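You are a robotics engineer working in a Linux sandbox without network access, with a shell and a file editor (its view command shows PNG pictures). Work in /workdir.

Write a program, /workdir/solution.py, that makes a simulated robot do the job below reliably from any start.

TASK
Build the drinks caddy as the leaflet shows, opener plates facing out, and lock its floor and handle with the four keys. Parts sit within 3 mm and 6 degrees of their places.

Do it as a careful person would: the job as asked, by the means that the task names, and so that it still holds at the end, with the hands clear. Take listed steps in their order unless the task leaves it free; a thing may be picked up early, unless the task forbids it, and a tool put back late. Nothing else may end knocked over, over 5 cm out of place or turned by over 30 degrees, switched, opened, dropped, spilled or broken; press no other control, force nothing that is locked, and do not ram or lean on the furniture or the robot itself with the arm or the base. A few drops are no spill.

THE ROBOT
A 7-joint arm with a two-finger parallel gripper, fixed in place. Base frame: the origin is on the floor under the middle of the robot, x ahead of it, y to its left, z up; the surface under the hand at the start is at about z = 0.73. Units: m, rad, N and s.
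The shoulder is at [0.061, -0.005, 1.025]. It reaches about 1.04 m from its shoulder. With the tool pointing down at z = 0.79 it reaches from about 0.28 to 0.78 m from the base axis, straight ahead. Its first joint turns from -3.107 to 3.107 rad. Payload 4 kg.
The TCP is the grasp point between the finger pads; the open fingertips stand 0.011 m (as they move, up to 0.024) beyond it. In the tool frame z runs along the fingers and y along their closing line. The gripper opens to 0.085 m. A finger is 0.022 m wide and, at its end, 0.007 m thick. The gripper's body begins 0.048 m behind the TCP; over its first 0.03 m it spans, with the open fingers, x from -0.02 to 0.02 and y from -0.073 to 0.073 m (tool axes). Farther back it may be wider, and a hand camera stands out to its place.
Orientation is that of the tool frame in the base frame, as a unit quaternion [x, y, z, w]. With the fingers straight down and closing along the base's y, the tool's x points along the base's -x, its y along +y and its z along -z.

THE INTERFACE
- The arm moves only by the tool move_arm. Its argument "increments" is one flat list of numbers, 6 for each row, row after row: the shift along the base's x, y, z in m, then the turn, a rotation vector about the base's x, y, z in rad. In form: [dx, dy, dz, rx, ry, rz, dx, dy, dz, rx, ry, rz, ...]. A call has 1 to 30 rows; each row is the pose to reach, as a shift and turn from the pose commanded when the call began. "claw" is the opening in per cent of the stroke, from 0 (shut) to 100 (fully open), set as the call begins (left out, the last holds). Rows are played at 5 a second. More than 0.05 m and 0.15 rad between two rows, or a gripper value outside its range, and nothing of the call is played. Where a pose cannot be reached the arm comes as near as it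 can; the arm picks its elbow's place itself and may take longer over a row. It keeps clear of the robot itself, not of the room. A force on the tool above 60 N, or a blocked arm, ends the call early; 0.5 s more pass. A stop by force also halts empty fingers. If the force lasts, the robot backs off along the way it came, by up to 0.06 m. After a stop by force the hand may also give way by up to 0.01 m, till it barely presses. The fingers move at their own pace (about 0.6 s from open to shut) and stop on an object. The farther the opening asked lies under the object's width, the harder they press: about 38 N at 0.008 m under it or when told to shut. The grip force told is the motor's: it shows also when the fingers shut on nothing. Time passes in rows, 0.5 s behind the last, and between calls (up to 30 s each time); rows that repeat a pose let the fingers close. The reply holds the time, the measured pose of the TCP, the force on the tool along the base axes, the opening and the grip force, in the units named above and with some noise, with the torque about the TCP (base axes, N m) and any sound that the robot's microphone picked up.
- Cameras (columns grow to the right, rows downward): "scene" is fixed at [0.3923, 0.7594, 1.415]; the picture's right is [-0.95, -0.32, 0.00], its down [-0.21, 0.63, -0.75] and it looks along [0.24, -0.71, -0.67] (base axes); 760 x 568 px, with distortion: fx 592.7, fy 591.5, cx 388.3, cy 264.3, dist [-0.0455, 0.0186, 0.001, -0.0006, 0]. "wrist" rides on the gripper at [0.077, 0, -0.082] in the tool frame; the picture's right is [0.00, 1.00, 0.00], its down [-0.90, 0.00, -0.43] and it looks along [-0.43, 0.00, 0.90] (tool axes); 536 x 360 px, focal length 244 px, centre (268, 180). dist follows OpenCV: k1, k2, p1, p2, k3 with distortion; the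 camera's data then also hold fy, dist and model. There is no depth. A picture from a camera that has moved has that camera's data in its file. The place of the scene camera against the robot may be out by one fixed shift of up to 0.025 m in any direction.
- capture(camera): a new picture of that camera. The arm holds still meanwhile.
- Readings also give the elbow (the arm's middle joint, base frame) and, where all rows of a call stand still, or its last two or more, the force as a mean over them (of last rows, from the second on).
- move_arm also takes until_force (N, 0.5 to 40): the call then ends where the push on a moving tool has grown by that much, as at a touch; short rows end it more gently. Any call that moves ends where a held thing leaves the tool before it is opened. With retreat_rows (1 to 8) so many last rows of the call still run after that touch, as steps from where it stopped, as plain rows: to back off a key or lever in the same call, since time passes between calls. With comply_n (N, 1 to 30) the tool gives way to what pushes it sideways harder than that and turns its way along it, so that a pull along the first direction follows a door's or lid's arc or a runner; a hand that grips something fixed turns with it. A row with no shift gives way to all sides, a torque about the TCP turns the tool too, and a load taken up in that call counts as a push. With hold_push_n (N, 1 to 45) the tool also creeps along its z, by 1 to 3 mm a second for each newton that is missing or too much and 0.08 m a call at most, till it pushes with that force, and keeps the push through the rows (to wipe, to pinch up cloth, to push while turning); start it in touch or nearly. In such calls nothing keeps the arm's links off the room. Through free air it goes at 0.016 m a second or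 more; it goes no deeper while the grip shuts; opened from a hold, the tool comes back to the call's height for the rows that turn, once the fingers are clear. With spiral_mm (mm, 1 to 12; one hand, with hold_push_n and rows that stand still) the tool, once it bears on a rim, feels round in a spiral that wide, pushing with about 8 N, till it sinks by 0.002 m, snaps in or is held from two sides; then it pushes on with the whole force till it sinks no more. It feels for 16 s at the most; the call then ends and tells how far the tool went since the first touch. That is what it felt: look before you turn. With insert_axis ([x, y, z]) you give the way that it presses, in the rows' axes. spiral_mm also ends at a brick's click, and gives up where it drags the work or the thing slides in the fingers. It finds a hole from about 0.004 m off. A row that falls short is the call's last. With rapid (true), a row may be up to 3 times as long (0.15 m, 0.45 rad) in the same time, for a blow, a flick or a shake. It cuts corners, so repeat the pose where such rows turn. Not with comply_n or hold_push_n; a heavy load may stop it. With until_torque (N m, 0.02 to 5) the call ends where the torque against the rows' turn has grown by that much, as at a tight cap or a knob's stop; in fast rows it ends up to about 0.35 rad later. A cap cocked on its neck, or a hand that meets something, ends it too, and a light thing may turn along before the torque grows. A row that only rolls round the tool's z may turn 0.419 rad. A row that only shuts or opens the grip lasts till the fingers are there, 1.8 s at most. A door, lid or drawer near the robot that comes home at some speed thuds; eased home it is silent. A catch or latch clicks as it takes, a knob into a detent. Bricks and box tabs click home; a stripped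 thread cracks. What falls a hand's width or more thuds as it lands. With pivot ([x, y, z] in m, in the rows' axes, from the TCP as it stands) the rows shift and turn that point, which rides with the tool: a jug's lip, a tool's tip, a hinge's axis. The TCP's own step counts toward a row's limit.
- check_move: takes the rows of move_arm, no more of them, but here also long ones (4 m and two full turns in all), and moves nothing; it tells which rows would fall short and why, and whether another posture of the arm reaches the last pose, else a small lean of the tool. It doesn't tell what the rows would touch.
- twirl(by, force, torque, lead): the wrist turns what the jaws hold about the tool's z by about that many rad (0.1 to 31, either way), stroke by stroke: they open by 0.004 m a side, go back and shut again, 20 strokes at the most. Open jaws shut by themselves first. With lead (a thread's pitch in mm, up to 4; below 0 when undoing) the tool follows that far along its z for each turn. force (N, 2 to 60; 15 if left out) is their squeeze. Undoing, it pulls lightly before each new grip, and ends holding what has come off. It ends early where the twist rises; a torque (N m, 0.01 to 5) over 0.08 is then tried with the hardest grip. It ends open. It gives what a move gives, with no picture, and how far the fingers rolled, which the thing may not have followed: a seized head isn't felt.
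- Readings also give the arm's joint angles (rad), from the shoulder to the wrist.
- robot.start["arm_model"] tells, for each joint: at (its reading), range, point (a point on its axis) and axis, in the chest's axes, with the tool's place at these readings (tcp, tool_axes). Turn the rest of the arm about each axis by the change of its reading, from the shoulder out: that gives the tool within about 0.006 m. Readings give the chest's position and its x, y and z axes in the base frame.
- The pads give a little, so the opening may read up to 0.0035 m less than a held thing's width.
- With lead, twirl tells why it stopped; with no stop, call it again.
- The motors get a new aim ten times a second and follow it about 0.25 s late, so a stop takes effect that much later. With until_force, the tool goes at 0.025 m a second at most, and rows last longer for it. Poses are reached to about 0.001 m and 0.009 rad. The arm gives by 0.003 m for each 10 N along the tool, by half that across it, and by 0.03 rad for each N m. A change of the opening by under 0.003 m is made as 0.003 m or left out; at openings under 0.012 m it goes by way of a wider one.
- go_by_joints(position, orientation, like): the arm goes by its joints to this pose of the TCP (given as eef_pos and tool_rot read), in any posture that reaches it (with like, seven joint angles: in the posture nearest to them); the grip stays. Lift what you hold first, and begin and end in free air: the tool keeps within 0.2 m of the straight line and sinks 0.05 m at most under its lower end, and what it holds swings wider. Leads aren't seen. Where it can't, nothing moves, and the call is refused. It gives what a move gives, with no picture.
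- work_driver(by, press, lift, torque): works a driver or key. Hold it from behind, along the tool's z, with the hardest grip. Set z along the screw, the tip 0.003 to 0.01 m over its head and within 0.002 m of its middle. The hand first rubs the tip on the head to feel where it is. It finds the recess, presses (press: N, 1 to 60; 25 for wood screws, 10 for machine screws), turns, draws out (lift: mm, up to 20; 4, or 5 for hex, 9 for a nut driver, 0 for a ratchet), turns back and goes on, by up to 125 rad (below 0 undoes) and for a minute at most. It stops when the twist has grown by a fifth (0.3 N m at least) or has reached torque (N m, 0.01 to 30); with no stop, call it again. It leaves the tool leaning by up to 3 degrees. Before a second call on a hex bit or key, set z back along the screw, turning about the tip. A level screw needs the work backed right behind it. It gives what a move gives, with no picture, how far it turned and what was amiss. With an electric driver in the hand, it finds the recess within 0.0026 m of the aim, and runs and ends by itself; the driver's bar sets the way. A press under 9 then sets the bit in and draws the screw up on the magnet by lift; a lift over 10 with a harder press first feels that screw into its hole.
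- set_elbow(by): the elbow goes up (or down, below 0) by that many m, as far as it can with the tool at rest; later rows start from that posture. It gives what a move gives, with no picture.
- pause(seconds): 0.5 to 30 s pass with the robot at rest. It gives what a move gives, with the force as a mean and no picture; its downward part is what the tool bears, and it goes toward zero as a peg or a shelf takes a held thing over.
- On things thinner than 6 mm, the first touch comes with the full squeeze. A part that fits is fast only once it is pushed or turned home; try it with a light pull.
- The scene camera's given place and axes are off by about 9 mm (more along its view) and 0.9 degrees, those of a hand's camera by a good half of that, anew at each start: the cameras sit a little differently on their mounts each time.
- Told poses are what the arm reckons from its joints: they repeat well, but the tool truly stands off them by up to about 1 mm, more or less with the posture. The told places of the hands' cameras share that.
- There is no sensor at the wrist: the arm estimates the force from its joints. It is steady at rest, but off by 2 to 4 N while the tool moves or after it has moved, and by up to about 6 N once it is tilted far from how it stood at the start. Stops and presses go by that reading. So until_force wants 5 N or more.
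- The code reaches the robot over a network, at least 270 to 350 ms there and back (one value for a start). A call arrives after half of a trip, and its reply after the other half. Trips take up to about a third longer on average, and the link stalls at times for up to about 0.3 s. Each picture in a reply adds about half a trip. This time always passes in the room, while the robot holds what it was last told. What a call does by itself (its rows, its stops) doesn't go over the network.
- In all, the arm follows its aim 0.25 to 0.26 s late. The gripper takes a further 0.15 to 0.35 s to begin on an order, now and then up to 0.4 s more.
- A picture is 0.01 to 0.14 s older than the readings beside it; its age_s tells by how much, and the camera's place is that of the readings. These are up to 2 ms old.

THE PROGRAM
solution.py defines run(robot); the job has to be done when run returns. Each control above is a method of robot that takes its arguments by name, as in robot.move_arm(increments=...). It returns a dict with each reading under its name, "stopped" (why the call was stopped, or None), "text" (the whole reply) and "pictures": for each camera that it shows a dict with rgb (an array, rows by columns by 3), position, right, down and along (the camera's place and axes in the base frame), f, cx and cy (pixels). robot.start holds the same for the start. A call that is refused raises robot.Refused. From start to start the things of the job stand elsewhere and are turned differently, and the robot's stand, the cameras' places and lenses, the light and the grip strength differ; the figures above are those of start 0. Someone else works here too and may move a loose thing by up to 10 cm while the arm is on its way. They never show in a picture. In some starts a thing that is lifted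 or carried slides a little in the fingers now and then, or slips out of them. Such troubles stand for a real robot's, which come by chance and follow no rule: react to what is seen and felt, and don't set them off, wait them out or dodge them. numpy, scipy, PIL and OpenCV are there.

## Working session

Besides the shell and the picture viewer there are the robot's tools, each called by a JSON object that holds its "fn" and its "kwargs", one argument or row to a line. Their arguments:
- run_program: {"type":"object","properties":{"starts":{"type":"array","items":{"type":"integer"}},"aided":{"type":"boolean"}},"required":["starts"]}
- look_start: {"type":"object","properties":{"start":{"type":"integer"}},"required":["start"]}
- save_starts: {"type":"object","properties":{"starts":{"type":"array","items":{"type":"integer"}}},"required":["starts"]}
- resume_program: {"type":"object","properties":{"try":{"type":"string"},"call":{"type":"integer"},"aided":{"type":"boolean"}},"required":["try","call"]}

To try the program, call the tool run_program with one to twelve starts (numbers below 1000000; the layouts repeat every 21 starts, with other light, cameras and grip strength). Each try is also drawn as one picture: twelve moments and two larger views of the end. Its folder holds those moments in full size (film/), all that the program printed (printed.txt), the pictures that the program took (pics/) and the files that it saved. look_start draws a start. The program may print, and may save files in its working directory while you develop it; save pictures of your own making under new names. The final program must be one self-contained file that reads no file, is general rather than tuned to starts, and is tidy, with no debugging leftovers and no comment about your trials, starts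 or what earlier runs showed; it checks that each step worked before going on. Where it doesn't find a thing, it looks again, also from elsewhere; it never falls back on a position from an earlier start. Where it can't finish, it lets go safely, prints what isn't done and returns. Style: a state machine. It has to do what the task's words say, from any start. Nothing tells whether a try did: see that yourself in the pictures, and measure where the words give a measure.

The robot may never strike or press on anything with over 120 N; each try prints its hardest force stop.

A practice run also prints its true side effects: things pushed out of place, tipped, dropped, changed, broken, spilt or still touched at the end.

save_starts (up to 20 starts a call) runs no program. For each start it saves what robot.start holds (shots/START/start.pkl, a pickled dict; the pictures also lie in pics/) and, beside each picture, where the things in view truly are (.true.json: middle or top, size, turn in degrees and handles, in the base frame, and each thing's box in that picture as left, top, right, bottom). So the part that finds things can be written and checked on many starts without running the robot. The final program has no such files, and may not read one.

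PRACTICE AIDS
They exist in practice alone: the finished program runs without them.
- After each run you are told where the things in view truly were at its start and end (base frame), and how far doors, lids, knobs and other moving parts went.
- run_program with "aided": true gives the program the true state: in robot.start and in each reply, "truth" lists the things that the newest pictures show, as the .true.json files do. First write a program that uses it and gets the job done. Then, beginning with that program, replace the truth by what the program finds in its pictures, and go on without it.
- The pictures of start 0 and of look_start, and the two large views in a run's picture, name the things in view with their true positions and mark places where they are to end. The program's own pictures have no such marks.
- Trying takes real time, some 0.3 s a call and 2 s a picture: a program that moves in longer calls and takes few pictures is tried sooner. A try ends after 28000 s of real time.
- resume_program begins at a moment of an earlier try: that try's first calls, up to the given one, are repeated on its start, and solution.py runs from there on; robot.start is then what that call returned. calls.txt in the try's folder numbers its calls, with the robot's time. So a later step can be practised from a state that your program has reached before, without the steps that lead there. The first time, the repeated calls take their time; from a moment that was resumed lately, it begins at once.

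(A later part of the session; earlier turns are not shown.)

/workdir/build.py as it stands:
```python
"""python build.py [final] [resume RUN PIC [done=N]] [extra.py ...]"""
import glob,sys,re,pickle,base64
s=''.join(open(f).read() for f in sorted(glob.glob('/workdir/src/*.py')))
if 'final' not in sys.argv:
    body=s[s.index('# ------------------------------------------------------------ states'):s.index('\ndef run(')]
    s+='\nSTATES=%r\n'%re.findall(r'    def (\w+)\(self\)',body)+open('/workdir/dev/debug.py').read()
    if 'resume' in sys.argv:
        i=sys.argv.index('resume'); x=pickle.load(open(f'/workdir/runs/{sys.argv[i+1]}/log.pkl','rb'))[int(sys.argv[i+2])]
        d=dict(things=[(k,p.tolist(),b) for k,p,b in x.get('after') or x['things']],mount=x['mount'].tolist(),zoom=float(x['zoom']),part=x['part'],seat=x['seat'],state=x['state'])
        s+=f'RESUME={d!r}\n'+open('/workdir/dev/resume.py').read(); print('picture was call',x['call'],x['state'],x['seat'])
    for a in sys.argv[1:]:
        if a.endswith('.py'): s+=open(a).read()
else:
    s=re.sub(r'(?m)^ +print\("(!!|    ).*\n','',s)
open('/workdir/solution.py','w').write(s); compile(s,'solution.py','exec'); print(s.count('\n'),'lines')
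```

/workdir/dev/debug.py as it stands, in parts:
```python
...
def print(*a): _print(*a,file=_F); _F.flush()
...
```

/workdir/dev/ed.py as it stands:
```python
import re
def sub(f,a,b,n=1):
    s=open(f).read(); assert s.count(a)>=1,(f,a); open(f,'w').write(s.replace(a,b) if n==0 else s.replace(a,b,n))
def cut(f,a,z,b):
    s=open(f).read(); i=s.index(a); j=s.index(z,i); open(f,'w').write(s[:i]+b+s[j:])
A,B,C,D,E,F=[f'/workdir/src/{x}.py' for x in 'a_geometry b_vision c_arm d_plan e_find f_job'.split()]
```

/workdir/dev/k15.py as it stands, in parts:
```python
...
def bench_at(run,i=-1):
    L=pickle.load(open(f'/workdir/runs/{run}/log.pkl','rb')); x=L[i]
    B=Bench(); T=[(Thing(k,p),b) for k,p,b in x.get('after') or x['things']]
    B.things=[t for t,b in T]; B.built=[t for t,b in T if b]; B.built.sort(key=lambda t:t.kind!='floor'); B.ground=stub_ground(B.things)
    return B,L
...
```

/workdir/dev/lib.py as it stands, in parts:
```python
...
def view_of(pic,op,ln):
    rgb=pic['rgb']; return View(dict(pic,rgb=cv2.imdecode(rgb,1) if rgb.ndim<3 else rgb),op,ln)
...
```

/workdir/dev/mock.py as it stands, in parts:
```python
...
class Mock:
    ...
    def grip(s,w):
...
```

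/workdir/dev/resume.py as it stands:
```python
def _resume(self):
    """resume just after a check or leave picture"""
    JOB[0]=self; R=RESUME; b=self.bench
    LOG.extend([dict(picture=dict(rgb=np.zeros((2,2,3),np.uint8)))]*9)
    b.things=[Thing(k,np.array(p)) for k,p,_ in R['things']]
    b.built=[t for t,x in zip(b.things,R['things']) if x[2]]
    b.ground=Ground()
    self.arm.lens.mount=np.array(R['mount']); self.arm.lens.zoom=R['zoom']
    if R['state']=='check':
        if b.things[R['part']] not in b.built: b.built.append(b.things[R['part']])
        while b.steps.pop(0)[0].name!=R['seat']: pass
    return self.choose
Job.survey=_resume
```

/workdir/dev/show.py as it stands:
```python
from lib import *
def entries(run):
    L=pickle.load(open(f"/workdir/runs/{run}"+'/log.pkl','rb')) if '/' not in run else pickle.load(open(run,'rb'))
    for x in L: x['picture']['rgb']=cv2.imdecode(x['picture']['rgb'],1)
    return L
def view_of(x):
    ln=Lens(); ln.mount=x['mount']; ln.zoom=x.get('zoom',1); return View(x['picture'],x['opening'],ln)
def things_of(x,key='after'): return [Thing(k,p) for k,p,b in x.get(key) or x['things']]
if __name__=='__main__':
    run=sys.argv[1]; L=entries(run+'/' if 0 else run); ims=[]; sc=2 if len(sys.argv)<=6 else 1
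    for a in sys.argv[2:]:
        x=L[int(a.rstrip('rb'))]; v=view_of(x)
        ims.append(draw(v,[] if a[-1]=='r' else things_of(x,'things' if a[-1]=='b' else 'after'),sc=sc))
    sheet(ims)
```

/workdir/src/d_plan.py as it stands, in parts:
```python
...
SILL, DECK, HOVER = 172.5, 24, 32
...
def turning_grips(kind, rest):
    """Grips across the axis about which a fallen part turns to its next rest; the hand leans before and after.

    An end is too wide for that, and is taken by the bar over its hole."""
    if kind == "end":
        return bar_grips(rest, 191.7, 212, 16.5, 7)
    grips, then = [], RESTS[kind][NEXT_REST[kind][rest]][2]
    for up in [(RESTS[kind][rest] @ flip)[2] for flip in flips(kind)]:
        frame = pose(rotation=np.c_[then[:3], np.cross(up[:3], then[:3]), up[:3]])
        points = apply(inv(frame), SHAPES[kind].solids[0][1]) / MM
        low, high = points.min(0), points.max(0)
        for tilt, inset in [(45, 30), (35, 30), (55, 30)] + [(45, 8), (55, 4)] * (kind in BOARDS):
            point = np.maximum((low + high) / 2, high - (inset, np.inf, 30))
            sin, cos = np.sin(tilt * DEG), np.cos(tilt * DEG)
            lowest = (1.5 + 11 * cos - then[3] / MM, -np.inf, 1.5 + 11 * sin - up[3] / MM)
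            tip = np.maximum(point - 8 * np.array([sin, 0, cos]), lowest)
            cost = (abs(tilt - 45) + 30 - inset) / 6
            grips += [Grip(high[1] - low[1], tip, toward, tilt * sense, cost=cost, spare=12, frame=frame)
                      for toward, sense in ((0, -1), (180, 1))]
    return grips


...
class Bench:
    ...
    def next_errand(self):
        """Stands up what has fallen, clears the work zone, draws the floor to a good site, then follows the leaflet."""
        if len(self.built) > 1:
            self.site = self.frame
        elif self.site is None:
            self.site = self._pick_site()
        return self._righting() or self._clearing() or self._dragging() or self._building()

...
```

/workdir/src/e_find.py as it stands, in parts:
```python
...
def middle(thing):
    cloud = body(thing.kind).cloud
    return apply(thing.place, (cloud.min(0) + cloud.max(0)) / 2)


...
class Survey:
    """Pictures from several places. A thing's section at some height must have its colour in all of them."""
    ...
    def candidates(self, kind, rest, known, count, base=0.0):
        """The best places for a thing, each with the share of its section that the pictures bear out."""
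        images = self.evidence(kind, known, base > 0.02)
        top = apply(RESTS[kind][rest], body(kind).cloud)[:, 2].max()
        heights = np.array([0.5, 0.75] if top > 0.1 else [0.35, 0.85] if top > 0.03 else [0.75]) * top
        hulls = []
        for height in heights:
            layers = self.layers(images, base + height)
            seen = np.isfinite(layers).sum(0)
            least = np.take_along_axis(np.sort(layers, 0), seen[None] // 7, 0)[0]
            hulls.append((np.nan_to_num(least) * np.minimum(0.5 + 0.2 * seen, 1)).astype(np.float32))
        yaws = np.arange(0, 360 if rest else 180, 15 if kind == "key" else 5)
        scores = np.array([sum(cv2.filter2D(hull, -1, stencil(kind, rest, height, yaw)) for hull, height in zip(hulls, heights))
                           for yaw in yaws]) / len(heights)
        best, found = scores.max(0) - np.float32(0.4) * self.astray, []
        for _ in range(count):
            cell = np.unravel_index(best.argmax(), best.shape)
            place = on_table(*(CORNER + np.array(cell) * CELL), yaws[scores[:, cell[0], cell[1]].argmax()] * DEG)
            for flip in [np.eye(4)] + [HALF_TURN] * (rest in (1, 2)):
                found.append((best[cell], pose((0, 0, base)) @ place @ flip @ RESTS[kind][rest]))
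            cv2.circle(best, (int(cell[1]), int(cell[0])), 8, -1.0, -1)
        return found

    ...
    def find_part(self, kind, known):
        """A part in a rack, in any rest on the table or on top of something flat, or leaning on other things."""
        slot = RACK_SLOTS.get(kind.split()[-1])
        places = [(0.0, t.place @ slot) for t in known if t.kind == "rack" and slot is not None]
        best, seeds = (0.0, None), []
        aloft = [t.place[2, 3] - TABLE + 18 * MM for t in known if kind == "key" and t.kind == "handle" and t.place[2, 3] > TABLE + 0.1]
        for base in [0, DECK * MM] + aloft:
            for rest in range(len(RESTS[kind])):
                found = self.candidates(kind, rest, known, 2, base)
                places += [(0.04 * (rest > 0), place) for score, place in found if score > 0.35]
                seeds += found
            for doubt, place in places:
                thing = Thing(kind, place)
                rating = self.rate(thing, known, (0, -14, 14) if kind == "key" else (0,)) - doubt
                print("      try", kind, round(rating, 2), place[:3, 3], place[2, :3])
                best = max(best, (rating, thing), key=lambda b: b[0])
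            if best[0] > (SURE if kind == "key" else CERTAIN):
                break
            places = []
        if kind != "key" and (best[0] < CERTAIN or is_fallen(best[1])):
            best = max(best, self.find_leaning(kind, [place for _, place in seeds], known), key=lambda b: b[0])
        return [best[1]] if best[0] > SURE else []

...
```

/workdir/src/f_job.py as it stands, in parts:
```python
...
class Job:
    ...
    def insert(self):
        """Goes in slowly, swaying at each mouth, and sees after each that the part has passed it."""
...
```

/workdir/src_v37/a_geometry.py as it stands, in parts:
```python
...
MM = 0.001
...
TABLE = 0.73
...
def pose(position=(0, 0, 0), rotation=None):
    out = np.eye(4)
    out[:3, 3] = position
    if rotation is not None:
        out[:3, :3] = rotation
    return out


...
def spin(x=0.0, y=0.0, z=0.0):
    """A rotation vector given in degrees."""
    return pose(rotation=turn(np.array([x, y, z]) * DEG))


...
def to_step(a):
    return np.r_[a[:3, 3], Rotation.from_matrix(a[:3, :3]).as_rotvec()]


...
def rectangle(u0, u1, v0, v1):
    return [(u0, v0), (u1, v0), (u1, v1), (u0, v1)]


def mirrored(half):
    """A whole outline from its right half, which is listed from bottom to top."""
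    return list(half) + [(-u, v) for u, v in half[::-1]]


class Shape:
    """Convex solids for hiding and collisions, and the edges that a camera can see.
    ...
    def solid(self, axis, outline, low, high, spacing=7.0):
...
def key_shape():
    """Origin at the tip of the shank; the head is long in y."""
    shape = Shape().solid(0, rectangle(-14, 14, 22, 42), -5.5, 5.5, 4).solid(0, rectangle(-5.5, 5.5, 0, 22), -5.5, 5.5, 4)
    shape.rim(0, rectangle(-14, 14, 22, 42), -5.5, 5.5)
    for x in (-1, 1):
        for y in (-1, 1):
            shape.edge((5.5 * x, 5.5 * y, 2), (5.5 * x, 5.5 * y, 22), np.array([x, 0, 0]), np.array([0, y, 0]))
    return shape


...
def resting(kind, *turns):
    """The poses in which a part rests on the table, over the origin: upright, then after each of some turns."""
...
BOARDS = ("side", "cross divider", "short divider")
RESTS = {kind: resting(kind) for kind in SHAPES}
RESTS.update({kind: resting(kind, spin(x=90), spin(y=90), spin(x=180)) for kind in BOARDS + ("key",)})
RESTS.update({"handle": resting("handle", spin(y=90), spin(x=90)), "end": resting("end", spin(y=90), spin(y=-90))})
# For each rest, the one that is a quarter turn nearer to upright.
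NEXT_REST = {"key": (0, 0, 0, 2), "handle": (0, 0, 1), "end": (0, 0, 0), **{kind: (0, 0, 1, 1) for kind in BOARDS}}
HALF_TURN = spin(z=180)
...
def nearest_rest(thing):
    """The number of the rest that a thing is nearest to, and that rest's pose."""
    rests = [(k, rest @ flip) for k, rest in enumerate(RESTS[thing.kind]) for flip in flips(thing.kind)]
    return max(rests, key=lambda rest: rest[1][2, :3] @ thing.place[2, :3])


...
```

```bash
cd /workdir && python - <<'EOF'
import sys; sys.path.insert(0,'dev')
from ed import *
sub(E,'''        aloft = [t.place[2, 3] - TABLE + 18 * MM for t in known if kind == "key" and t.kind == "handle" and t.place[2, 3] > TABLE + 0.1]
        for base in [0, DECK * MM] + aloft:
''','''        on_handle = kind == "key" and any(t.kind == "handle" and t.place[2, 3] > TABLE + 0.1 for t in known)
        for base in np.array([0, DECK, SILL + 18] if on_handle else [0, DECK]) * MM:
''')
EOF
awk '/DROPPED key/{f=1} /^== far side/{f=0} f' runs/038_start349/dbg.txt | tr -s ' ' | sed 's/\[ /[/g; s/ R\[[^]]*\]//; s/ T\[[^]]*\]//; s/ el[0-9.]* q.*\] / /; s/ -\?0\. / 0 /g' | awk '/^ search/{s=1} /^ list_things|^==/{s=0} !s' | grep -v "try \|picture\|^ \[.*move.*w29.9\|^ \[.*move.*w30" | cut -c1-150 | head -90
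```

```text
!! DROPPED key
 [148] 281s move 1 [0. 0 0. 0 0. 0.] c0 -> [0.5607, -0.1257, 0.8394] F[0.3, -0.7, 0.5] w0.0 
!! trouble in carry : the arm did not get to its pose (dropped)
 recover
 [149] 282s move 1 [0. 0 0. 0 0. 0.] c0 -> [0.5607, -0.1257, 0.8394] F[0.2, -0.7, 0.5] w0.0 
 [150] 284s move 1 [0. 0 0. 0 0. 0.] c43 -> [0.5607, -0.1257, 0.8394] F[0.2, -0.7, 0.6] w36.9 
 [151] 286s move 5 [0. 0 40. 0 0. 0.] -> [0.5609, -0.1248, 0.8794] F[0.0, 0.6, -0.5] w36.9 
 list_things
 ?? tusk key lies at [0.578, -0.153, 0.742] yaw 51.0 tilt 65
 ?? tusk key lies at [0.578, -0.153, 0.742] yaw 51.0 tilt 65
 stock [('key', 1, [0.559, -0.136, 0.744])]
 read_plates
 choose
== key's spot on the table: key at [0.559, -0.136, 0.744] merit 0.9 grip [-0. 14.5 12. ] z [0. -1. -0.]
 [175] 332s move 1 [0. 0 0. 0 0. 0.] c27 -> [0.4982, -0.2078, 0.8528] F[0.3, 0.0, -1.3] w22.8 
 [176] 335s move 12 [69.19 63.32 0.25 -16.55 -1.11 87.23] -> [0.5674, -0.1441, 0.8524] F[0.3, -0.1, 0.4] w22.8 
 [177] 337s move 2 [0.08 0.13 -54.18 -0.09 -0.04 0.03] -> [0.5678, -0.1435, 0.7982] F[0.2, 0.5, 2.5] w22.8 
 ?? tusk key lies at [0.578, -0.153, 0.742] yaw 51.0 tilt 65
 refit key x1 score 0.81 n57 off [-1.06 1.06 -0.02 0 -0. 1.73]
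 [179] 338s move 1 [-1.3 0.15 0.09 0.01 0.03 1.8 ] -> [0.5659, -0.1444, 0.7987] F[0.6, 0.7, 1.7] w22.8 
 [180] 339s move 1 [0.15 0.28 -0.06 0 -0. 0 ] -> [0.5662, -0.1444, 0.7988] F[0.5, 0.8, 1.5] w22.8 
 take
 [181] 342s move 8 [0. 0 -40. 0 0. 0.] u12 -> [0.5664, -0.1437, 0.7587] F[0.4, 1.4, 0.5] w22.8 
 [182] 343s move 1 [0. 0 0. 0 0. 0.] c0 -> [0.5663, -0.144, 0.759] F[0.3, 1.3, 0.5] w11.0 
 lift
 [183] 345s move 3 [0. 0 35. 0 0. 0.] -> [0.5663, -0.1441, 0.7942] F[-0.4, 0.8, -0.6] w11.0 
 carry
 ?? tusk key lies at [0.578, -0.154, 0.777] yaw 50.0 tilt 65
 slid? 0.45 0.58 [0.6 0 16.98 0 0. 0 ]
 refit_hold key x1 score 0.45 n13 off [-0.06 0 -0.06 0 0. 0 ]
 [185] 350s move 21 [-11.43 0.27 -3.16 -0.01 0.05 -153.93] -> [0.5551, -0.1437, 0.7908] F[0.7, -0.7, -0.4] w11.0 
 park
 ?? tusk key lies at [0.539, -0.139, 0.774] yaw -104.0 tilt 65
 slid? 0.51 0.62 [0.06 0.04 -5.25 0.01 0 -0.01]
 refit_hold key x1 score 0.51 n13 off [-0.02 0 -0.02 0 0. 0 ]
 [187] 352s move 1 [-0.05 0.04 -0.07 0 0. 0 ] -> [0.5551, -0.1436, 0.7908] F[0.8, -0.8, -0.5] w11.0 
 [188] 357s move 30 [0. 0 -41.8 0 0. 0 ] u7 -> [0.555, -0.1433, 0.7589] F[1.4, 0.0, 1.6] w11.0 stopped in row 19: the force on the tool changed by as 
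 [189] 358s move 1 [0. 0 0. 0 0. 0.] c23 -> [0.5549, -0.1432, 0.7588] F[1.1, -0.3, 1.1] w20.1 
 leave
 [190] 360s move 4 [0. 0 40. 0 -0. -0.] -> [0.555, -0.1435, 0.7985] F[0.9, 0.1, -0.5] w20.1 
 ?? tusk key lies at [0.539, -0.139, 0.742] yaw -104.0 tilt 65
 refit key x1 score 0.83 n56 off [0.45 0.12 0.01 0 -0. 0.17]
 choose
== key's spot on the table: key at [0.567, -0.147, 0.744] merit 8.8 grip [-0. 12.6 43.67] z [0. -0.71 -0.71]
 [192] 362s move 1 [-0.3 -0.48 20.13 -0.01 -0.02 0.06] -> [0.5551, -0.1441, 0.8193] F[1.1, -0.1, -0.2] w20.1 
 [193] 363s move 1 [0. 0 0. 0 0. 0.] c27 -> [0.5548, -0.1442, 0.819] F[1.1, -0.2, 0.0] w23.2 
 [194] 366s move 7 [-30.4 7.9 -0.12 -11.21 -43.65 0.03] -> [0.5248, -0.1366, 0.8192] F[-0.5, 0.0, 0.3] w23.2 
 [195] 368s move 1 [-0.11 0.17 -22.4 0.03 -0.11 0.08] -> [0.5249, -0.1351, 0.7963] F[-1.2, -1.2, -0.6] w23.2 
 ?? tusk key lies at [0.539, -0.139, 0.742] yaw -104.0 tilt 65
 refit key x1 score 0.79 n54 off [-0.78 -3.11 -0.01 0 0. 0.29]
 [197] 370s move 1 [-3.02 1.02 0.09 -0.05 0.09 0.36] -> [0.5219, -0.134, 0.7964] F[-0.7, -1.6, -0.5] w23.2 
 [198] 371s move 1 [-0.11 -0.22 0.06 0 0. 0 ] -> [0.5219, -0.1341, 0.7964] F[-0.7, -1.6, -0.7] w23.2 
 take
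 [199] 373s move 8 [0. 0 -40. 0 0. 0.] u12 -> [0.5217, -0.1344, 0.7565] F[-2.1, -0.3, 1.0] w23.2 
 [200] 375s move 1 [0. 0 0. 0 0. 0.] c0 -> [0.5214, -0.1344, 0.7565] F[-2.0, -0.2, 1.0] w11.0 
 lift
 [201] 376s move 3 [0. 0 35. 0 -0. -0.] -> [0.5212, -0.1349, 0.792] F[-1.8, 0.2, -1.2] w11.0 
 carry
 [202] 377s move 1 [-0.33 -0.28 13.92 -0.03 0.11 -0.07] -> [0.5215, -0.1344, 0.8056] F[-1.2, 0.5, -0.7] w11.0 
 [203] 381s move 13 [36.03 -20.63 0 -11.57 90.84 32.98] -> [0.5573, -0.1548, 0.8053] F[0.0, 1.2, 3.1] w11.0 
 slid? 0.48 0.64 [-0.77 -0.06 -6.47 0.01 0 -0. ]
 refit_hold key x1 score 0.64 n24 off [-0.77 -0.06 -6.47 0.01 0 -0. ]
 [205] 383s move 1 [0.06 -0.21 -6.38 0.06 -0.08 0.05] -> [0.5575, -0.1551, 0.7989] F[-0.3, 0.9, 2.3] w11.0 
 park
 ?? tusk key lies at [0.545, -0.162, 0.78] yaw -62.0 tilt 25
 slid? 0.66 0.68 [1.9 0.03 -0.16 0 -0. 0 ]
 refit_hold key x1 score 0.66 n26 off [-0.01 -0.01 -0.07 0 0.01 0 ]
 [207] 384s move 1 [-0.03 -0.11 0 -0. 0 -0. ] -> [0.5575, -0.1554, 0.7993] F[-0.1, 0.9, 2.7] w11.0 
 [208] 389s move 30 [0. 0 -41.8 0 0. 0 ] u7 -> [0.5575, -0.1553, 0.7702] F[0.3, 0.5, 3.8] w11.0 stopped in row 17: the force on the tool changed by as
 [209] 390s move 1 [0. 0 0. 0 0. 0.] c23 -> [0.5575, -0.1553, 0.7702] F[0.1, 0.5, 3.0] w20.5 
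 leave
 [210] 392s move 4 [0. 0 40. 0 -0. -0.] -> [0.5574, -0.1554, 0.8103] F[0.7, 1.3, 1.7] w20.5 
 ?? tusk key lies at [0.556, -0.156, 0.742] yaw -62.0 tilt 65
!! trouble in leave : the key is not where it was
 recover
 list_things
 ?? tusk key lies at [0.556, -0.156, 0.742] yaw -62.0 tilt 65
 ?? tusk key lies at [0.556, -0.156, 0.742] yaw -62.0 tilt 65
 stock [('key', 1, [0.534, -0.169, 0.744])]
 read_plates
 choose
== key's spot on the table: key at [0.534, -0.169, 0.744] merit 2.6 grip [-0. -13.88 41.46] z [0. 0.82 -0.57]
 [236] 441s move 1 [0. 0 0. 0 0. 0.] c27 -> [0.4742, -0.2405, 0.853] F[0.3, 0.4, -0.4] w23.2 
 [237] 444s move 8 [96.27 91.45 0.46 -31.96 38.89 -19.73] -> [0.5709, -0.1491, 0.8529] F[-0.6, 0.6, 1.0] w23.2 
 [238] 445s move 2 [-0.1 0.07 -55.24 -0.02 -0.03 0.07] -> [0.5713, -0.1485, 0.798] F[-1.1, 0.8, 1.9] w23.2 
 ?? tusk key lies at [0.556, -0.156, 0.742] yaw -62.0 tilt 65
 refit key x1 score 0.71 n59 off [-1.03 3.18 0.04 0 -0. -1.18]
 [240] 446s move 1 [2.46 1.59 -0.04 0.01 -0.02 -1.12] -> [0.5737, -0.1474, 0.7981] F[-2.0, 0.6, 1.5] w23.2 
 [241] 448s move 1 [-0.14 0.07 -0.07 0 0. 0 ] -> [0.5736, -0.1474, 0.7978] F[-2.0, 0.8, 1.3] w23.2 
 take
```

```bash
cd /workdir && python - <<'EOF'
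import sys; sys.path.insert(0,'dev')
from ed import *
sub(A,'''    shape = Shape().solid(0, rectangle(-14, 14, 22, 42), -5.5, 5.5, 4).solid(0, rectangle(-5.5, 5.5, 0, 22), -5.5, 5.5, 4)
''','''    shape = Shape().solid(0, rectangle(-14, 14, 22, 42), -5.5, 5.5, 4)
    shape.solid(0, mirrored([(3.7, 0), (5.5, 4), (5.5, 22)]), -5.5, 5.5, 4)
''')
sub(A,'''RESTS.update({kind: resting(kind, spin(x=90), spin(y=90), spin(x=180)) for kind in BOARDS + ("key",)})
RESTS.update({"handle": resting("handle", spin(y=90), spin(x=90)), "end": resting("end", spin(y=90), spin(y=-90))})
# For each rest, the one that is a quarter turn nearer to upright.
NEXT_REST = {"key": (0, 0, 0, 2),''','''RESTS.update({kind: resting(kind, spin(x=90), spin(y=90), spin(x=180)) for kind in BOARDS})
RESTS.update({"handle": resting("handle", spin(y=90), spin(x=90)), "end": resting("end", spin(y=90), spin(y=-90)),
              "key": resting("key", spin(x=90), spin(y=90), spin(x=180), spin(x=65))})
# For each rest, the one that is up to a quarter turn nearer to upright.
NEXT_REST = {"key": (0, 0, 0, 2, 0),''')
sub(D,'''        frame = pose(rotation=np.c_[then[:3], np.cross(up[:3], then[:3]), up[:3]])
''','''        axis = np.cross(up[:3], then[:3]) / np.linalg.norm(np.cross(up[:3], then[:3]))
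        frame = pose(rotation=np.c_[np.cross(axis, up[:3]), axis, up[:3]])
''')
sub(E,'[HALF_TURN] * (rest in (1, 2))','[HALF_TURN] * (rest not in (0, 3))')
EOF
cd dev; cat > k40.py <<'EOF'
from k15 import *
import lib
from show import view_of
L=entries('038_start349'); idx=[i for i,x in enumerate(L) if x['state']=='approach' and x['seat'].startswith("key's spot")]; print(idx)
for i in idx[1:]:
    B,_=bench_at('038_start349',i); key=B.things[L[i]['part']]; B.steps=B.steps[3:]; B.site=B.frame
    j=i-1
    while L[j]['state'] in('search','list_things'): j-=1
    if i-j<5: continue
    B.things.remove(key); tr=[(t['centre'],t['yaw'],t['tilt']) for t in L[i]['truth'] if t['name']=='tusk key' and t['tilt']>10]
    for V in ([view_of(x) for x in L[j+1:j+8]],[view_of(x) for x in L[j+1:i]]):
        out=[]; lib.print=lambda *a:out.append(a[2]); r=Survey(V,B.things,B.ground).find_part('key',B.things); del lib.print
        print(i,len(V),out,nearest_rest(r[0])[0],middle(r[0]).round(3).tolist(),tr)
    B.things+=r; e=B.next_errand(); print('  ',e.seat.name,round(e.merit,1),e.grip.width,(r[0].place@e.flip@e.grip.tool)[:3,2],e.seat.home[2,:3],to_step(e.grip.tool)[:3]/MM)
EOF
OMP_NUM_THREADS=1 python k40.py | sed 's/np.float64//g; s/[()]//g'
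```

```text
[15, 46, 50, 63, 75]
46 7 [0.55, 0.41, 0.65, 0.54, 0.75, 0.61, 0.5, 0.55, 0.37, 0.21, 0.62, 0.52, 0.85, 0.71, 0.67, 0.45] 4 [0.578, -0.154, 0.742] [[0.578, -0.153, 0.742], 51.0, 65]
46 9 [0.51, 0.51, 0.65, 0.56, 0.73, 0.63, 0.49, 0.49, 0.28, 0.17, 0.64, 0.86, 0.73, 0.64, 0.49] 4 [0.578, -0.154, 0.742] [[0.578, -0.153, 0.742], 51.0, 65]
   key's spot on the table 2.1 11.0 [ 0.26 -0.22 -0.94] [0.   0.91 0.42] [-0.   21.28 24.08]
63 7 [0.41, 0.55, 0.58, 0.54, 0.66, 0.59, 0.48, 0.51, 0.37, 0.21, 0.65, 0.3, 0.84, 0.69, 0.65, 0.48] 4 [0.557, -0.156, 0.742] [[0.556, -0.156, 0.742], -62.0, 65]
63 9 [0.43, 0.52, 0.56, 0.41, 0.71, 0.55, 0.43, 0.47, 0.3, 0.12, 0.63, 0.3, 0.87, 0.7, 0.61, 0.49] 4 [0.557, -0.156, 0.742] [[0.556, -0.156, 0.742], -62.0, 65]
   key's spot on the table 4.9 11.0 [-0.5  -0.28 -0.82] [0. 0. 1.] [ 0.    8.25 46.29]
75 7 [0.61, 0.34, 0.45, 0.35, 0.71, 0.85, 0.47, 0.5, 0.29, 0.21, 0.69, 0.57, 0.75, 0.69, 0.63, 0.63] 1 [0.522, -0.177, 0.744] [[0.522, -0.176, 0.744], -17.0, 90]
75 9 [0.61, 0.36, 0.42, 0.35, 0.74, 0.88, 0.47, 0.46, 0.28, 0.21, 0.69, 0.61, 0.73, 0.67, 0.61, 0.64] 1 [0.522, -0.177, 0.744] [[0.522, -0.176, 0.744], -17.0, 90]
   key's spot on the table 8.5 11.0 [ 0.21  0.68 -0.71] [0. 0. 1.] [ 0.   12.6  43.67]
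```

```bash
cd /workdir && awk 'length>130{print FILENAME": "FNR": "length}' src/*.py; python build.py && cd dev && (OMP_NUM_THREADS=1 timeout 500 python mock.py 3 2>&1 | tail -3)
```

```text
src/e_find.py: 251: 139
src/f_job.py: 468: 131
2466 lines
Done: the caddy is built and locked.

mock 3 363 calls 69 s
```

{"fn": "run_program", "kwargs": {
  "starts": [385,386,387,388,389,390,391,392,393,381,376,379]
}}

```text
start 385: the program ran to its end; ended at 780 s after 384 calls; force stops 0; side effects: none; picture: runs/039_start385/film.png
truly, at the start (base frame, m): caddy floor middle [0.574, 0.125, 0.742], turned -93.0 degrees; caddy end middle [0.557, 0.363, 0.844], turned 74.0 degrees; caddy side middle [0.572, 0.417, 0.774], turned -106.0 degrees; cross divider middle [0.586, 0.467, 0.762], turned -106.0 degrees; caddy end middle [0.605, -0.123, 0.844], turned -70.0 degrees; caddy side middle [0.625, -0.176, 0.774], turned -70.0 degrees; short divider middle [0.643, -0.224, 0.762], turned -70.0 degrees; caddy handle middle [0.72, 0.152, 0.739], turned -91.0 degrees; tusk key middle [0.395, -0.023, 0.751], turned 131.0 degrees; tusk key middle [0.388, 0.302, 0.751], turned 83.0 degrees; tusk key middle [0.581, 0.273, 0.751], turned 98.0 degrees; tusk key middle [0.466, -0.052, 0.751], turned -169.0 degrees; end rack middle [0.571, 0.413, 0.743], turned -106.0 degrees; key block middle [0.418, 0.12, 0.742], turned -90.0 degrees
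truly, at the end (base frame, m): caddy floor middle [0.577, 0.121, 0.742], turned -94.0 degrees; caddy end middle [0.581, 0.199, 0.836], turned 86.0 degrees; caddy side middle [0.505, 0.127, 0.79], turned -4.0 degrees; cross divider middle [0.577, 0.123, 0.802], turned -94.0 degrees; caddy end middle [0.572, 0.044, 0.836], turned -94.0 degrees; caddy side middle [0.649, 0.118, 0.79], turned -4.0 degrees; short divider middle [0.577, 0.123, 0.802], turned -3.0 degrees; caddy handle middle [0.576, 0.122, 0.911], turned -94.0 degrees; tusk key middle [0.57, 0.029, 0.753], turned 86.0 degrees; tusk key middle [0.582, 0.214, 0.919], turned 87.0 degrees; tusk key middle [0.583, 0.214, 0.753], turned 86.0 degrees; tusk key middle [0.57, 0.03, 0.919], turned 86.0 degrees; end rack middle [0.571, 0.413, 0.743], turned -106.0 degrees; key block middle [0.418, 0.12, 0.742], turned -90.0 degrees; caddy leaflet middle [0.853, 0.187, 0.863], turned -89.0 degrees
Done: the caddy is built and locked.

start 386: the program ran to its end; ended at 961 s after 461 calls; force stops 0; side effects: none; picture: runs/039_start386/film.png
truly, at the start (base frame, m): caddy floor middle [0.613, 0.174, 0.742], turned -92.0 degrees; caddy end middle [0.614, 0.347, 0.844], turned 79.0 degrees; caddy side middle [0.625, 0.402, 0.774], turned -101.0 degrees; cross divider middle [0.635, 0.453, 0.762], turned -101.0 degrees; caddy end middle [0.521, -0.083, 0.844], turned -96.0 degrees; caddy side middle [0.516, -0.139, 0.774], turned -96.0 degrees; short divider middle [0.51, -0.19, 0.762], turned -96.0 degrees; caddy handle middle [0.739, 0.166, 0.739], turned -90.0 degrees; tusk key middle [0.521, 0.448, 0.751], turned -109.0 degrees; tusk key middle [0.515, 0.025, 0.751], turned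 35.0 degrees; tusk key middle [0.578, 0.0, 0.751], turned 107.0 degrees; tusk key middle [0.689, -0.002, 0.751], turned -102.0 degrees; key block middle [0.468, 0.17, 0.742], turned -90.0 degrees; end rack middle [0.624, 0.398, 0.743], turned -101.0 degrees
truly, at the end (base frame, m): caddy floor middle [0.62, 0.168, 0.742], turned -89.0 degrees; caddy end middle [0.618, 0.246, 0.836], turned 91.0 degrees; caddy side middle [0.692, 0.17, 0.79], turned 1.0 degrees; cross divider middle [0.62, 0.169, 0.802], turned 91.0 degrees; caddy end middle [0.62, 0.091, 0.836], turned -89.0 degrees; caddy side middle [0.548, 0.168, 0.79], turned 1.0 degrees; short divider middle [0.62, 0.169, 0.802], turned 1.0 degrees; caddy handle middle [0.619, 0.169, 0.911], turned -89.0 degrees; tusk key middle [0.618, 0.262, 0.919], turned -89.0 degrees; tusk key middle [0.619, 0.261, 0.753], turned 91.0 degrees; tusk key middle [0.62, 0.076, 0.919], turned -89.0 degrees; end rack middle [0.624, 0.398, 0.743], turned -101.0 degrees; key block middle [0.468, 0.17, 0.742], turned -90.0 degrees; caddy leaflet middle [0.876, 0.203, 0.863], turned -89.0 degrees
Done: the caddy is built and locked.

start 387: the program ran to its end; ended at 854 s after 410 calls; force stops 0; side effects: none; picture: runs/039_start387/film.png
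truly, at the start (base frame, m): caddy floor middle [0.546, 0.097, 0.742], turned -89.0 degrees; caddy end middle [0.628, 0.344, 0.844], turned 101.0 degrees; caddy side middle [0.617, 0.399, 0.774], turned -79.0 degrees; cross divider middle [0.607, 0.45, 0.762], turned -79.0 degrees; caddy end middle [0.518, -0.081, 0.844], turned -75.0 degrees; caddy side middle [0.532, -0.135, 0.774], turned -75.0 degrees; short divider middle [0.546, -0.185, 0.762], turned -75.0 degrees; caddy handle middle [0.692, 0.131, 0.739], turned -81.0 degrees; tusk key middle [0.56, 0.24, 0.751], turned -46.0 degrees; tusk key middle [0.659, -0.048, 0.751], turned 23.0 degrees; tusk key middle [0.458, 0.4, 0.751], turned 61.0 degrees; tusk key middle [0.388, -0.021, 0.751], turned -103.0 degrees; end rack middle [0.618, 0.395, 0.743], turned -79.0 degrees; key block middle [0.418, 0.12, 0.742], turned -90.0 degrees
truly, at the end (base frame, m): caddy floor middle [0.548, 0.109, 0.742], turned -87.0 degrees; caddy end middle [0.545, 0.187, 0.836], turned 93.0 degrees; caddy side middle [0.477, 0.107, 0.79], turned 3.0 degrees; cross divider middle [0.549, 0.111, 0.802], turned 93.0 degrees; caddy end middle [0.552, 0.032, 0.836], turned -87.0 degrees; caddy side middle [0.621, 0.114, 0.79], turned 3.0 degrees; short divider middle [0.549, 0.11, 0.802], turned 3.0 degrees; caddy handle middle [0.549, 0.109, 0.911], turned -87.0 degrees; tusk key middle [0.544, 0.202, 0.753], turned 93.0 degrees; tusk key middle [0.553, 0.016, 0.919], turned -87.0 degrees; tusk key middle [0.544, 0.201, 0.919], turned 93.0 degrees; tusk key middle [0.552, 0.016, 0.753], turned -87.0 degrees; end rack middle [0.618, 0.395, 0.743], turned -79.0 degrees; key block middle [0.418, 0.12, 0.742], turned -90.0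 degrees
Done: the caddy is built and locked.

start 388: the program ran to its end; ended at 983 s after 449 calls; force stops 0; side effects: none; picture: runs/039_start388/film.png
truly, at the start (base frame, m): caddy floor middle [0.662, 0.138, 0.742], turned -84.0 degrees; caddy end middle [0.639, 0.317, 0.844], turned 109.0 degrees; caddy side middle [0.621, 0.37, 0.774], turned -71.0 degrees; cross divider middle [0.603, 0.419, 0.762], turned -71.0 degrees; caddy end middle [0.737, -0.095, 0.844], turned -114.0 degrees; caddy side middle [0.713, -0.146, 0.774], turned -114.0 degrees; short divider middle [0.692, -0.194, 0.762], turned -114.0 degrees; caddy handle middle [0.809, 0.219, 0.739], turned 96.0 degrees; tusk key middle [0.825, -0.001, 0.751], turned -144.0 degrees; tusk key middle [0.59, -0.017, 0.751], turned 24.0 degrees; tusk key middle [0.57, -0.111, 0.751], turned -32.0 degrees; tusk key middle [0.489, -0.007, 0.751], turned -89.0 degrees; key block middle [0.518, 0.12, 0.742], turned -90.0 degrees; end rack middle [0.622, 0.366, 0.743], turned -71.0 degrees
truly, at the end (base frame, m): caddy floor middle [0.66, 0.152, 0.742], turned -85.0 degrees; caddy end middle [0.653, 0.23, 0.836], turned 95.0 degrees; caddy side middle [0.732, 0.159, 0.79], turned -175.0 degrees; cross divider middle [0.66, 0.153, 0.802], turned -85.0 degrees; caddy end middle [0.666, 0.075, 0.836], turned -85.0 degrees; caddy side middle [0.588, 0.147, 0.79], turned 5.0 degrees; short divider middle [0.66, 0.153, 0.802], turned 5.0 degrees; caddy handle middle [0.66, 0.153, 0.911], turned 95.0 degrees; tusk key middle [0.653, 0.245, 0.753], turned -85.0 degrees; tusk key middle [0.652, 0.245, 0.919], turned 95.0 degrees; end rack middle [0.622, 0.366, 0.743],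 turned -71.0 degrees; key block middle [0.518, 0.12, 0.742], turned -90.0 degrees
Done: the caddy is built and locked.

start 389: the program ran to its end; ended at 954 s after 453 calls; force stops 0; side effects: none; picture: runs/039_start389/film.png
truly, at the start (base frame, m): caddy floor middle [0.627, 0.207, 0.742], turned -88.0 degrees; caddy end middle [0.491, 0.447, 0.844], turned 57.0 degrees; caddy side middle [0.522, 0.494, 0.774], turned -123.0 degrees; cross divider middle [0.55, 0.538, 0.762], turned -123.0 degrees; caddy end middle [0.567, -0.022, 0.844], turned -123.0 degrees; caddy side middle [0.537, -0.069, 0.774], turned -123.0 degrees; short divider middle [0.508, -0.113, 0.762], turned -123.0 degrees; caddy handle middle [0.76, 0.219, 0.739], turned -86.0 degrees; tusk key middle [0.51, 0.319, 0.751], turned -21.0 degrees; tusk key middle [0.429, 0.076, 0.751], turned -164.0 degrees; tusk key middle [0.74, 0.044, 0.751], turned -115.0 degrees; tusk key middle [0.705, 0.36, 0.751], turned -139.0 degrees; key block middle [0.468, 0.22, 0.742], turned -90.0 degrees; end rack middle [0.519, 0.491, 0.743], turned -123.0 degrees
truly, at the end (base frame, m): caddy floor middle [0.631, 0.205, 0.742], turned -82.0 degrees; caddy end middle [0.62, 0.282, 0.836], turned 98.0 degrees; caddy side middle [0.56, 0.196, 0.79], turned 8.0 degrees; cross divider middle [0.632, 0.206, 0.802], turned -82.0 degrees; caddy end middle [0.642, 0.128, 0.836], turned -82.0 degrees; caddy side middle [0.703, 0.216, 0.79], turned 8.0 degrees; short divider middle [0.631, 0.206, 0.802], turned 8.0 degrees; caddy handle middle [0.631, 0.205, 0.911], turned -82.0 degrees; tusk key middle [0.618, 0.297, 0.753], turned 98.0 degrees; tusk key middle [0.618,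 0.297, 0.919], turned -82.0 degrees; end rack middle [0.519, 0.49, 0.743], turned -123.0 degrees; key block middle [0.468, 0.22, 0.742], turned -90.0 degrees; caddy leaflet middle [0.921, 0.298, 0.863], turned -83.0 degrees
Done: the caddy is built and locked.

start 390: the program ran to its end; ended at 873 s after 415 calls; force stops 0; side effects: none; picture: runs/039_start390/film.png
truly, at the start (base frame, m): caddy floor middle [0.613, 0.12, 0.742], turned -90.0 degrees; caddy end middle [0.62, 0.322, 0.844], turned 95.0 degrees; caddy side middle [0.615, 0.378, 0.774], turned -85.0 degrees; cross divider middle [0.61, 0.43, 0.762], turned -85.0 degrees; caddy end middle [0.573, -0.065, 0.844], turned -126.0 degrees; caddy side middle [0.541, -0.111, 0.774], turned -126.0 degrees; short divider middle [0.51, -0.153, 0.762], turned -126.0 degrees; caddy handle middle [0.747, 0.114, 0.739], turned -91.0 degrees; tusk key middle [0.443, 0.253, 0.751], turned -37.0 degrees; tusk key middle [0.602, 0.262, 0.751], turned 138.0 degrees; tusk key middle [0.506, 0.03, 0.751], turned 12.0 degrees; tusk key middle [0.507, 0.293, 0.751], turned 166.0 degrees; key block middle [0.468, 0.12, 0.742], turned -90.0 degrees; board rack middle [0.543, -0.108, 0.743], turned -126.0 degrees
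truly, at the end (base frame, m): caddy floor middle [0.617, 0.134, 0.742], turned -88.0 degrees; caddy end middle [0.614, 0.212, 0.836], turned 92.0 degrees; caddy side middle [0.689, 0.137, 0.79], turned 2.0 degrees; cross divider middle [0.617, 0.135, 0.802], turned -88.0 degrees; caddy end middle [0.619, 0.057, 0.836], turned -88.0 degrees; caddy side middle [0.545, 0.133, 0.79], turned 2.0 degrees; short divider middle [0.617, 0.135, 0.802], turned 2.0 degrees; caddy handle middle [0.617, 0.135, 0.911], turned -88.0 degrees; tusk key middle [0.619, 0.042, 0.919], turned -88.0 degrees; tusk key middle [0.614, 0.227, 0.919], turned 92.0 degrees; tusk key middle [0.615, 0.227, 0.753], turned 92.0 degrees; end rack middle [0.615, 0.374, 0.743], turned -85.0 degrees; key block middle [0.468, 0.12, 0.742], turned -90.0 degrees
Done: the caddy is built and locked.

start 391: the program ran to its end; ended at 828 s after 408 calls; force stops 0; side effects: none; picture: runs/039_start391/film.png
truly, at the start (base frame, m): caddy floor middle [0.574, 0.062, 0.742], turned -95.0 degrees; caddy end middle [0.587, 0.237, 0.844], turned 97.0 degrees; caddy side middle [0.579, 0.293, 0.774], turned -83.0 degrees; cross divider middle [0.573, 0.344, 0.762], turned -83.0 degrees; caddy end middle [0.661, -0.186, 0.844], turned -103.0 degrees; caddy side middle [0.648, -0.241, 0.774], turned -103.0 degrees; short divider middle [0.637, -0.291, 0.762], turned -103.0 degrees; caddy handle middle [0.703, 0.031, 0.739], turned -87.0 degrees; tusk key middle [0.455, -0.136, 0.751], turned 150.0 degrees; tusk key middle [0.547, -0.114, 0.751], turned 33.0 degrees; tusk key middle [0.386, 0.194, 0.751], turned -123.0 degrees; tusk key middle [0.425, 0.262, 0.751], turned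 34.0 degrees; board rack middle [0.649, -0.237, 0.743], turned -103.0 degrees; key block middle [0.418, 0.07, 0.742], turned -90.0 degrees; polishing cloth middle [0.53, -0.53, 0.751], its own corners [[0.442, -0.496, 0.739], [0.489, -0.539, 0.732], [0.492, -0.583, 0.755], [0.653, -0.443, 0.731]], 28% lying open; oil bottle middle [0.708, -0.48, 0.767], turned -90.0 degrees
truly, at the end (base frame, m): caddy floor middle [0.575, 0.057, 0.742], turned -96.0 degrees; caddy end middle [0.583, 0.135, 0.836], turned 84.0 degrees; caddy side middle [0.647, 0.051, 0.79], turned -6.0 degrees; cross divider middle [0.575, 0.059, 0.802], turned -96.0 degrees; caddy end middle [0.567, -0.021, 0.836], turned -96.0 degrees; caddy side middle [0.504, 0.066, 0.79], turned -6.0 degrees; short divider middle [0.575, 0.058, 0.802], turned -6.0 degrees; caddy handle middle [0.574, 0.057, 0.911], turned 84.0 degrees; tusk key middle [0.564, -0.035, 0.919], turned 84.0 degrees; tusk key middle [0.584, 0.149, 0.919], turned -96.0 degrees; tusk key middle [0.585, 0.149, 0.753], turned 84.0 degrees; end rack middle [0.58, 0.288, 0.743], turned -83.0 degrees; key block middle [0.418, 0.07, 0.742], turned -90.0 degrees; caddy leaflet middle [0.879, 0.065, 0.863], turned -85.0 degrees
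Done: the caddy is built and locked.

start 392: the program ran to its end; ended at 852 s after 405 calls; force stops 0; side effects: none; picture: runs/039_start392/film.png
truly, at the start (base frame, m): caddy floor middle [0.545, 0.233, 0.742], turned 85.0 degrees; caddy end middle [0.571, 0.424, 0.844], turned 105.0 degrees; caddy side middle [0.556, 0.478, 0.774], turned -75.0 degrees; cross divider middle [0.542, 0.528, 0.762], turned -75.0 degrees; caddy end middle [0.549, -0.092, 0.844], turned -94.0 degrees; caddy side middle [0.546, -0.148, 0.774], turned -94.0 degrees; short divider middle [0.542, -0.2, 0.762], turned -94.0 degrees; caddy handle middle [0.675, 0.085, 0.739], turned -93.0 degrees; tusk key middle [0.423, 0.503, 0.751], turned -101.0 degrees; tusk key middle [0.361, 0.16, 0.751], turned 21.0 degrees; tusk key middle [0.42, -0.126, 0.751], turned -112.0 degrees; tusk key middle [0.405, 0.455, 0.751], turned -73.0 degrees; key block middle [0.418, 0.17, 0.742], turned -90.0 degrees; board rack middle [0.546, -0.144, 0.743], turned -94.0 degrees
truly, at the end (base frame, m): caddy floor middle [0.551, 0.226, 0.742], turned 84.0 degrees; caddy end middle [0.56, 0.304, 0.836], turned 84.0 degrees; caddy side middle [0.623, 0.22, 0.79], turned -6.0 degrees; cross divider middle [0.552, 0.228, 0.802], turned 84.0 degrees; caddy end middle [0.543, 0.148, 0.836], turned -96.0 degrees; caddy side middle [0.48, 0.235, 0.79], turned -6.0 degrees; short divider middle [0.552, 0.228, 0.802], turned -6.0 degrees; caddy handle middle [0.552, 0.226, 0.911], turned -96.0 degrees; tusk key middle [0.562, 0.318, 0.919], turned -96.0 degrees; tusk key middle [0.542, 0.134, 0.919], turned -96.0 degrees; tusk key middle [0.561, 0.318, 0.753], turned 84.0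 degrees; end rack middle [0.557, 0.474, 0.743], turned -75.0 degrees; key block middle [0.418, 0.17, 0.742], turned -90.0 degrees; caddy leaflet middle [0.863, 0.211, 0.863], turned -84.0 degrees
Done: the caddy is built and locked.

start 393: the program ran to its end; ended at 1387 s after 638 calls; force stops 0; side effects: none; picture: runs/039_start393/film.png
truly, at the start (base frame, m): caddy floor middle [0.56, 0.316, 0.742], turned -89.0 degrees; caddy end middle [0.512, 0.513, 0.844], turned 110.0 degrees; caddy side middle [0.494, 0.566, 0.774], turned -70.0 degrees; cross divider middle [0.476, 0.615, 0.762], turned -70.0 degrees; caddy end middle [0.557, 0.039, 0.844], turned -112.0 degrees; caddy side middle [0.536, -0.013, 0.774], turned -112.0 degrees; short divider middle [0.517, -0.061, 0.762], turned -112.0 degrees; caddy handle middle [0.691, 0.248, 0.739], turned -86.0 degrees; tusk key middle [0.428, 0.105, 0.751], turned 58.0 degrees; tusk key middle [0.579, 0.131, 0.751], turned -110.0 degrees; tusk key middle [0.538, 0.172, 0.751], turned -162.0 degrees; tusk key middle [0.399, 0.384, 0.751], turned -63.0 degrees; key block middle [0.418, 0.27, 0.742], turned -90.0 degrees; caddy leaflet middle [0.848, 0.32, 0.863], turned -84.0 degrees; board rack middle [0.538, -0.009, 0.743], turned -112.0 degrees; end rack middle [0.495, 0.562, 0.743], turned -70.0 degrees
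truly, at the end (base frame, m): caddy floor middle [0.531, 0.269, 0.742], turned -89.0 degrees; caddy end middle [0.529, 0.346, 0.836], turned 91.0 degrees; caddy side middle [0.459, 0.269, 0.79], turned -179.0 degrees; cross divider middle [0.531, 0.27, 0.802], turned -89.0 degrees; caddy end middle [0.532, 0.19, 0.836], turned -89.0 degrees; caddy side middle [0.603, 0.271, 0.79], turned 1.0 degrees; short divider middle [0.53, 0.27, 0.802], turned 1.0 degrees; caddy handle middle [0.53, 0.269, 0.911], turned -89.0 degrees; tusk key middle [0.529, 0.361, 0.919], turned -89.0 degrees; tusk key middle [0.53, 0.361, 0.753], turned -89.0 degrees; end rack middle [0.495, 0.563, 0.743], turned -71.0 degrees; key block middle [0.418, 0.27, 0.742], turned -90.0 degrees; caddy leaflet middle [0.848, 0.32, 0.863], turned -84.0 degrees
Done: the caddy is built and locked.

start 381: the program ran to its end; ended at 817 s after 406 calls; force stops 0; side effects: none; picture: runs/039_start381/film.png
truly, at the start (base frame, m): caddy floor middle [0.572, 0.143, 0.742], turned -90.0 degrees; caddy end middle [0.563, 0.386, 0.844], turned 100.0 degrees; caddy side middle [0.554, 0.441, 0.774], turned -80.0 degrees; cross divider middle [0.546, 0.492, 0.762], turned -80.0 degrees; caddy end middle [0.535, -0.097, 0.844], turned -97.0 degrees; caddy side middle [0.528, -0.153, 0.774], turned -97.0 degrees; short divider middle [0.522, -0.204, 0.762], turned -97.0 degrees; caddy handle middle [0.693, 0.16, 0.739], turned -87.0 degrees; tusk key middle [0.433, -0.036, 0.751], turned 148.0 degrees; tusk key middle [0.399, 0.427, 0.751], turned 9.0 degrees; tusk key middle [0.42, -0.075, 0.751], turned 96.0 degrees; tusk key middle [0.616, -0.029, 0.751], turned 84.0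 degrees; end rack middle [0.555, 0.437, 0.743], turned -80.0 degrees; key block middle [0.418, 0.12, 0.742], turned -90.0 degrees
truly, at the end (base frame, m): caddy floor middle [0.575, 0.14, 0.742], turned -90.0 degrees; caddy end middle [0.574, 0.218, 0.836], turned 90.0 degrees; caddy side middle [0.502, 0.141, 0.79], turned 0.0 degrees; cross divider middle [0.574, 0.141, 0.802], turned -90.0 degrees; caddy end middle [0.575, 0.062, 0.836], turned -90.0 degrees; caddy side middle [0.646, 0.142, 0.79], turned 0.0 degrees; short divider middle [0.574, 0.141, 0.802], turned 0.0 degrees; caddy handle middle [0.574, 0.14, 0.911], turned -90.0 degrees; tusk key middle [0.574, 0.047, 0.919], turned 90.0 degrees; tusk key middle [0.573, 0.233, 0.919], turned 90.0 degrees; tusk key middle [0.575, 0.047, 0.753], turned 90.0 degrees; tusk key middle [0.574, 0.233, 0.753], turned 90.0 degrees; end rack middle [0.555, 0.437, 0.743], turned -81.0 degrees; key block middle [0.418, 0.12, 0.742], turned -90.0 degrees; caddy leaflet middle [0.828, 0.096, 0.863], turned -89.0 degrees
Done: the caddy is built and locked.

start 376: the program ran to its end; ended at 889 s after 427 calls; force stops 0; side effects: none; picture: runs/039_start376/film.png
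truly, at the start (base frame, m): caddy floor middle [0.522, 0.128, 0.742], turned -91.0 degrees; caddy end middle [0.45, 0.31, 0.844], turned 77.0 degrees; caddy side middle [0.463, 0.364, 0.774], turned -103.0 degrees; cross divider middle [0.475, 0.415, 0.762], turned -103.0 degrees; caddy end middle [0.601, -0.133, 0.844], turned -85.0 degrees; caddy side middle [0.606, -0.189, 0.774], turned -85.0 degrees; short divider middle [0.611, -0.24, 0.762], turned -85.0 degrees; caddy handle middle [0.648, 0.037, 0.739], turned 92.0 degrees; tusk key middle [0.572, 0.276, 0.751], turned 129.0 degrees; tusk key middle [0.476, -0.152, 0.751], turned 13.0 degrees; tusk key middle [0.56, -0.067, 0.751], turned -13.0 degrees; tusk key middle [0.482, -0.056, 0.751], turned 53.0 degrees; key block middle [0.368, 0.12, 0.742], turned -90.0 degrees; end rack middle [0.462, 0.36, 0.743], turned -103.0 degrees; caddy leaflet middle [0.802, 0.208, 0.863], turned -84.0 degrees
truly, at the end (base frame, m): caddy floor middle [0.523, 0.125, 0.742], turned -92.0 degrees; caddy end middle [0.525, 0.203, 0.836], turned 88.0 degrees; caddy side middle [0.595, 0.124, 0.79], turned -2.0 degrees; cross divider middle [0.523, 0.126, 0.802], turned -92.0 degrees; caddy end middle [0.52, 0.047, 0.836], turned -92.0 degrees; caddy side middle [0.451, 0.129, 0.79], turned -2.0 degrees; short divider middle [0.523, 0.126, 0.802], turned -2.0 degrees; caddy handle middle [0.522, 0.125, 0.911], turned 88.0 degrees; tusk key middle [0.526, 0.218, 0.753], turned -92.0 degrees; tusk key middle [0.525, 0.218, 0.919], turned 88.0 degrees; tusk key middle [0.52, 0.032, 0.919], turned -92.0 degrees; end rack middle [0.462, 0.36, 0.743], turned -103.0 degrees; key block middle [0.368, 0.12, 0.742], turned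 -90.0 degrees; caddy leaflet middle [0.802, 0.208, 0.863], turned -84.0 degrees
Done: the caddy is built and locked.

start 379: the program ran to its end; ended at 763 s after 363 calls; force stops 0; side effects: none; picture: runs/039_start379/film.png
truly, at the start (base frame, m): caddy floor middle [0.56, 0.07, 0.742], turned -102.0 degrees; caddy end middle [0.49, 0.378, 0.844], turned 89.0 degrees; caddy side middle [0.491, 0.434, 0.774], turned -91.0 degrees; cross divider middle [0.492, 0.486, 0.762], turned -91.0 degrees; caddy end middle [0.614, -0.124, 0.844], turned -93.0 degrees; caddy side middle [0.611, -0.18, 0.774], turned -93.0 degrees; short divider middle [0.608, -0.232, 0.762], turned -93.0 degrees; caddy handle middle [0.643, 0.368, 0.739], turned -80.0 degrees; tusk key middle [0.44, 0.31, 0.751], turned 69.0 degrees; tusk key middle [0.374, 0.329, 0.751], turned 132.0 degrees; tusk key middle [0.424, 0.031, 0.751], turned 42.0 degrees; tusk key middle [0.349, -0.051, 0.751], turned 25.0 degrees; key block middle [0.368, 0.12, 0.742], turned -90.0 degrees; caddy leaflet middle [0.813, 0.158, 0.863], turned -89.0 degrees; end rack middle [0.491, 0.43, 0.743], turned -91.0 degrees
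truly, at the end (base frame, m): caddy floor middle [0.558, 0.068, 0.742], turned -104.0 degrees; caddy end middle [0.577, 0.144, 0.836], turned 76.0 degrees; caddy side middle [0.488, 0.087, 0.79], turned -14.0 degrees; cross divider middle [0.558, 0.069, 0.802], turned -104.0 degrees; caddy end middle [0.538, -0.008, 0.836], turned -104.0 degrees; caddy side middle [0.627, 0.052, 0.79], turned -14.0 degrees; short divider middle [0.558, 0.069, 0.802], turned -14.0 degrees; caddy handle middle [0.557, 0.068, 0.911], turned -104.0 degrees; tusk key middle [0.58, 0.158, 0.919], turned 76.0 degrees; tusk key middle [0.581, 0.158, 0.753], turned 76.0 degrees; tusk key middle [0.534, -0.022, 0.919], turned -104.0 degrees; caddy leaflet middle [0.813, 0.158, 0.863], turned -89.0 degrees; end rack middle [0.491, 0.43, 0.743], turned -91.0 degrees; key block middle [0.368, 0.12, 0.742], turned -90.0 degrees
Done: the caddy is built and locked.
```

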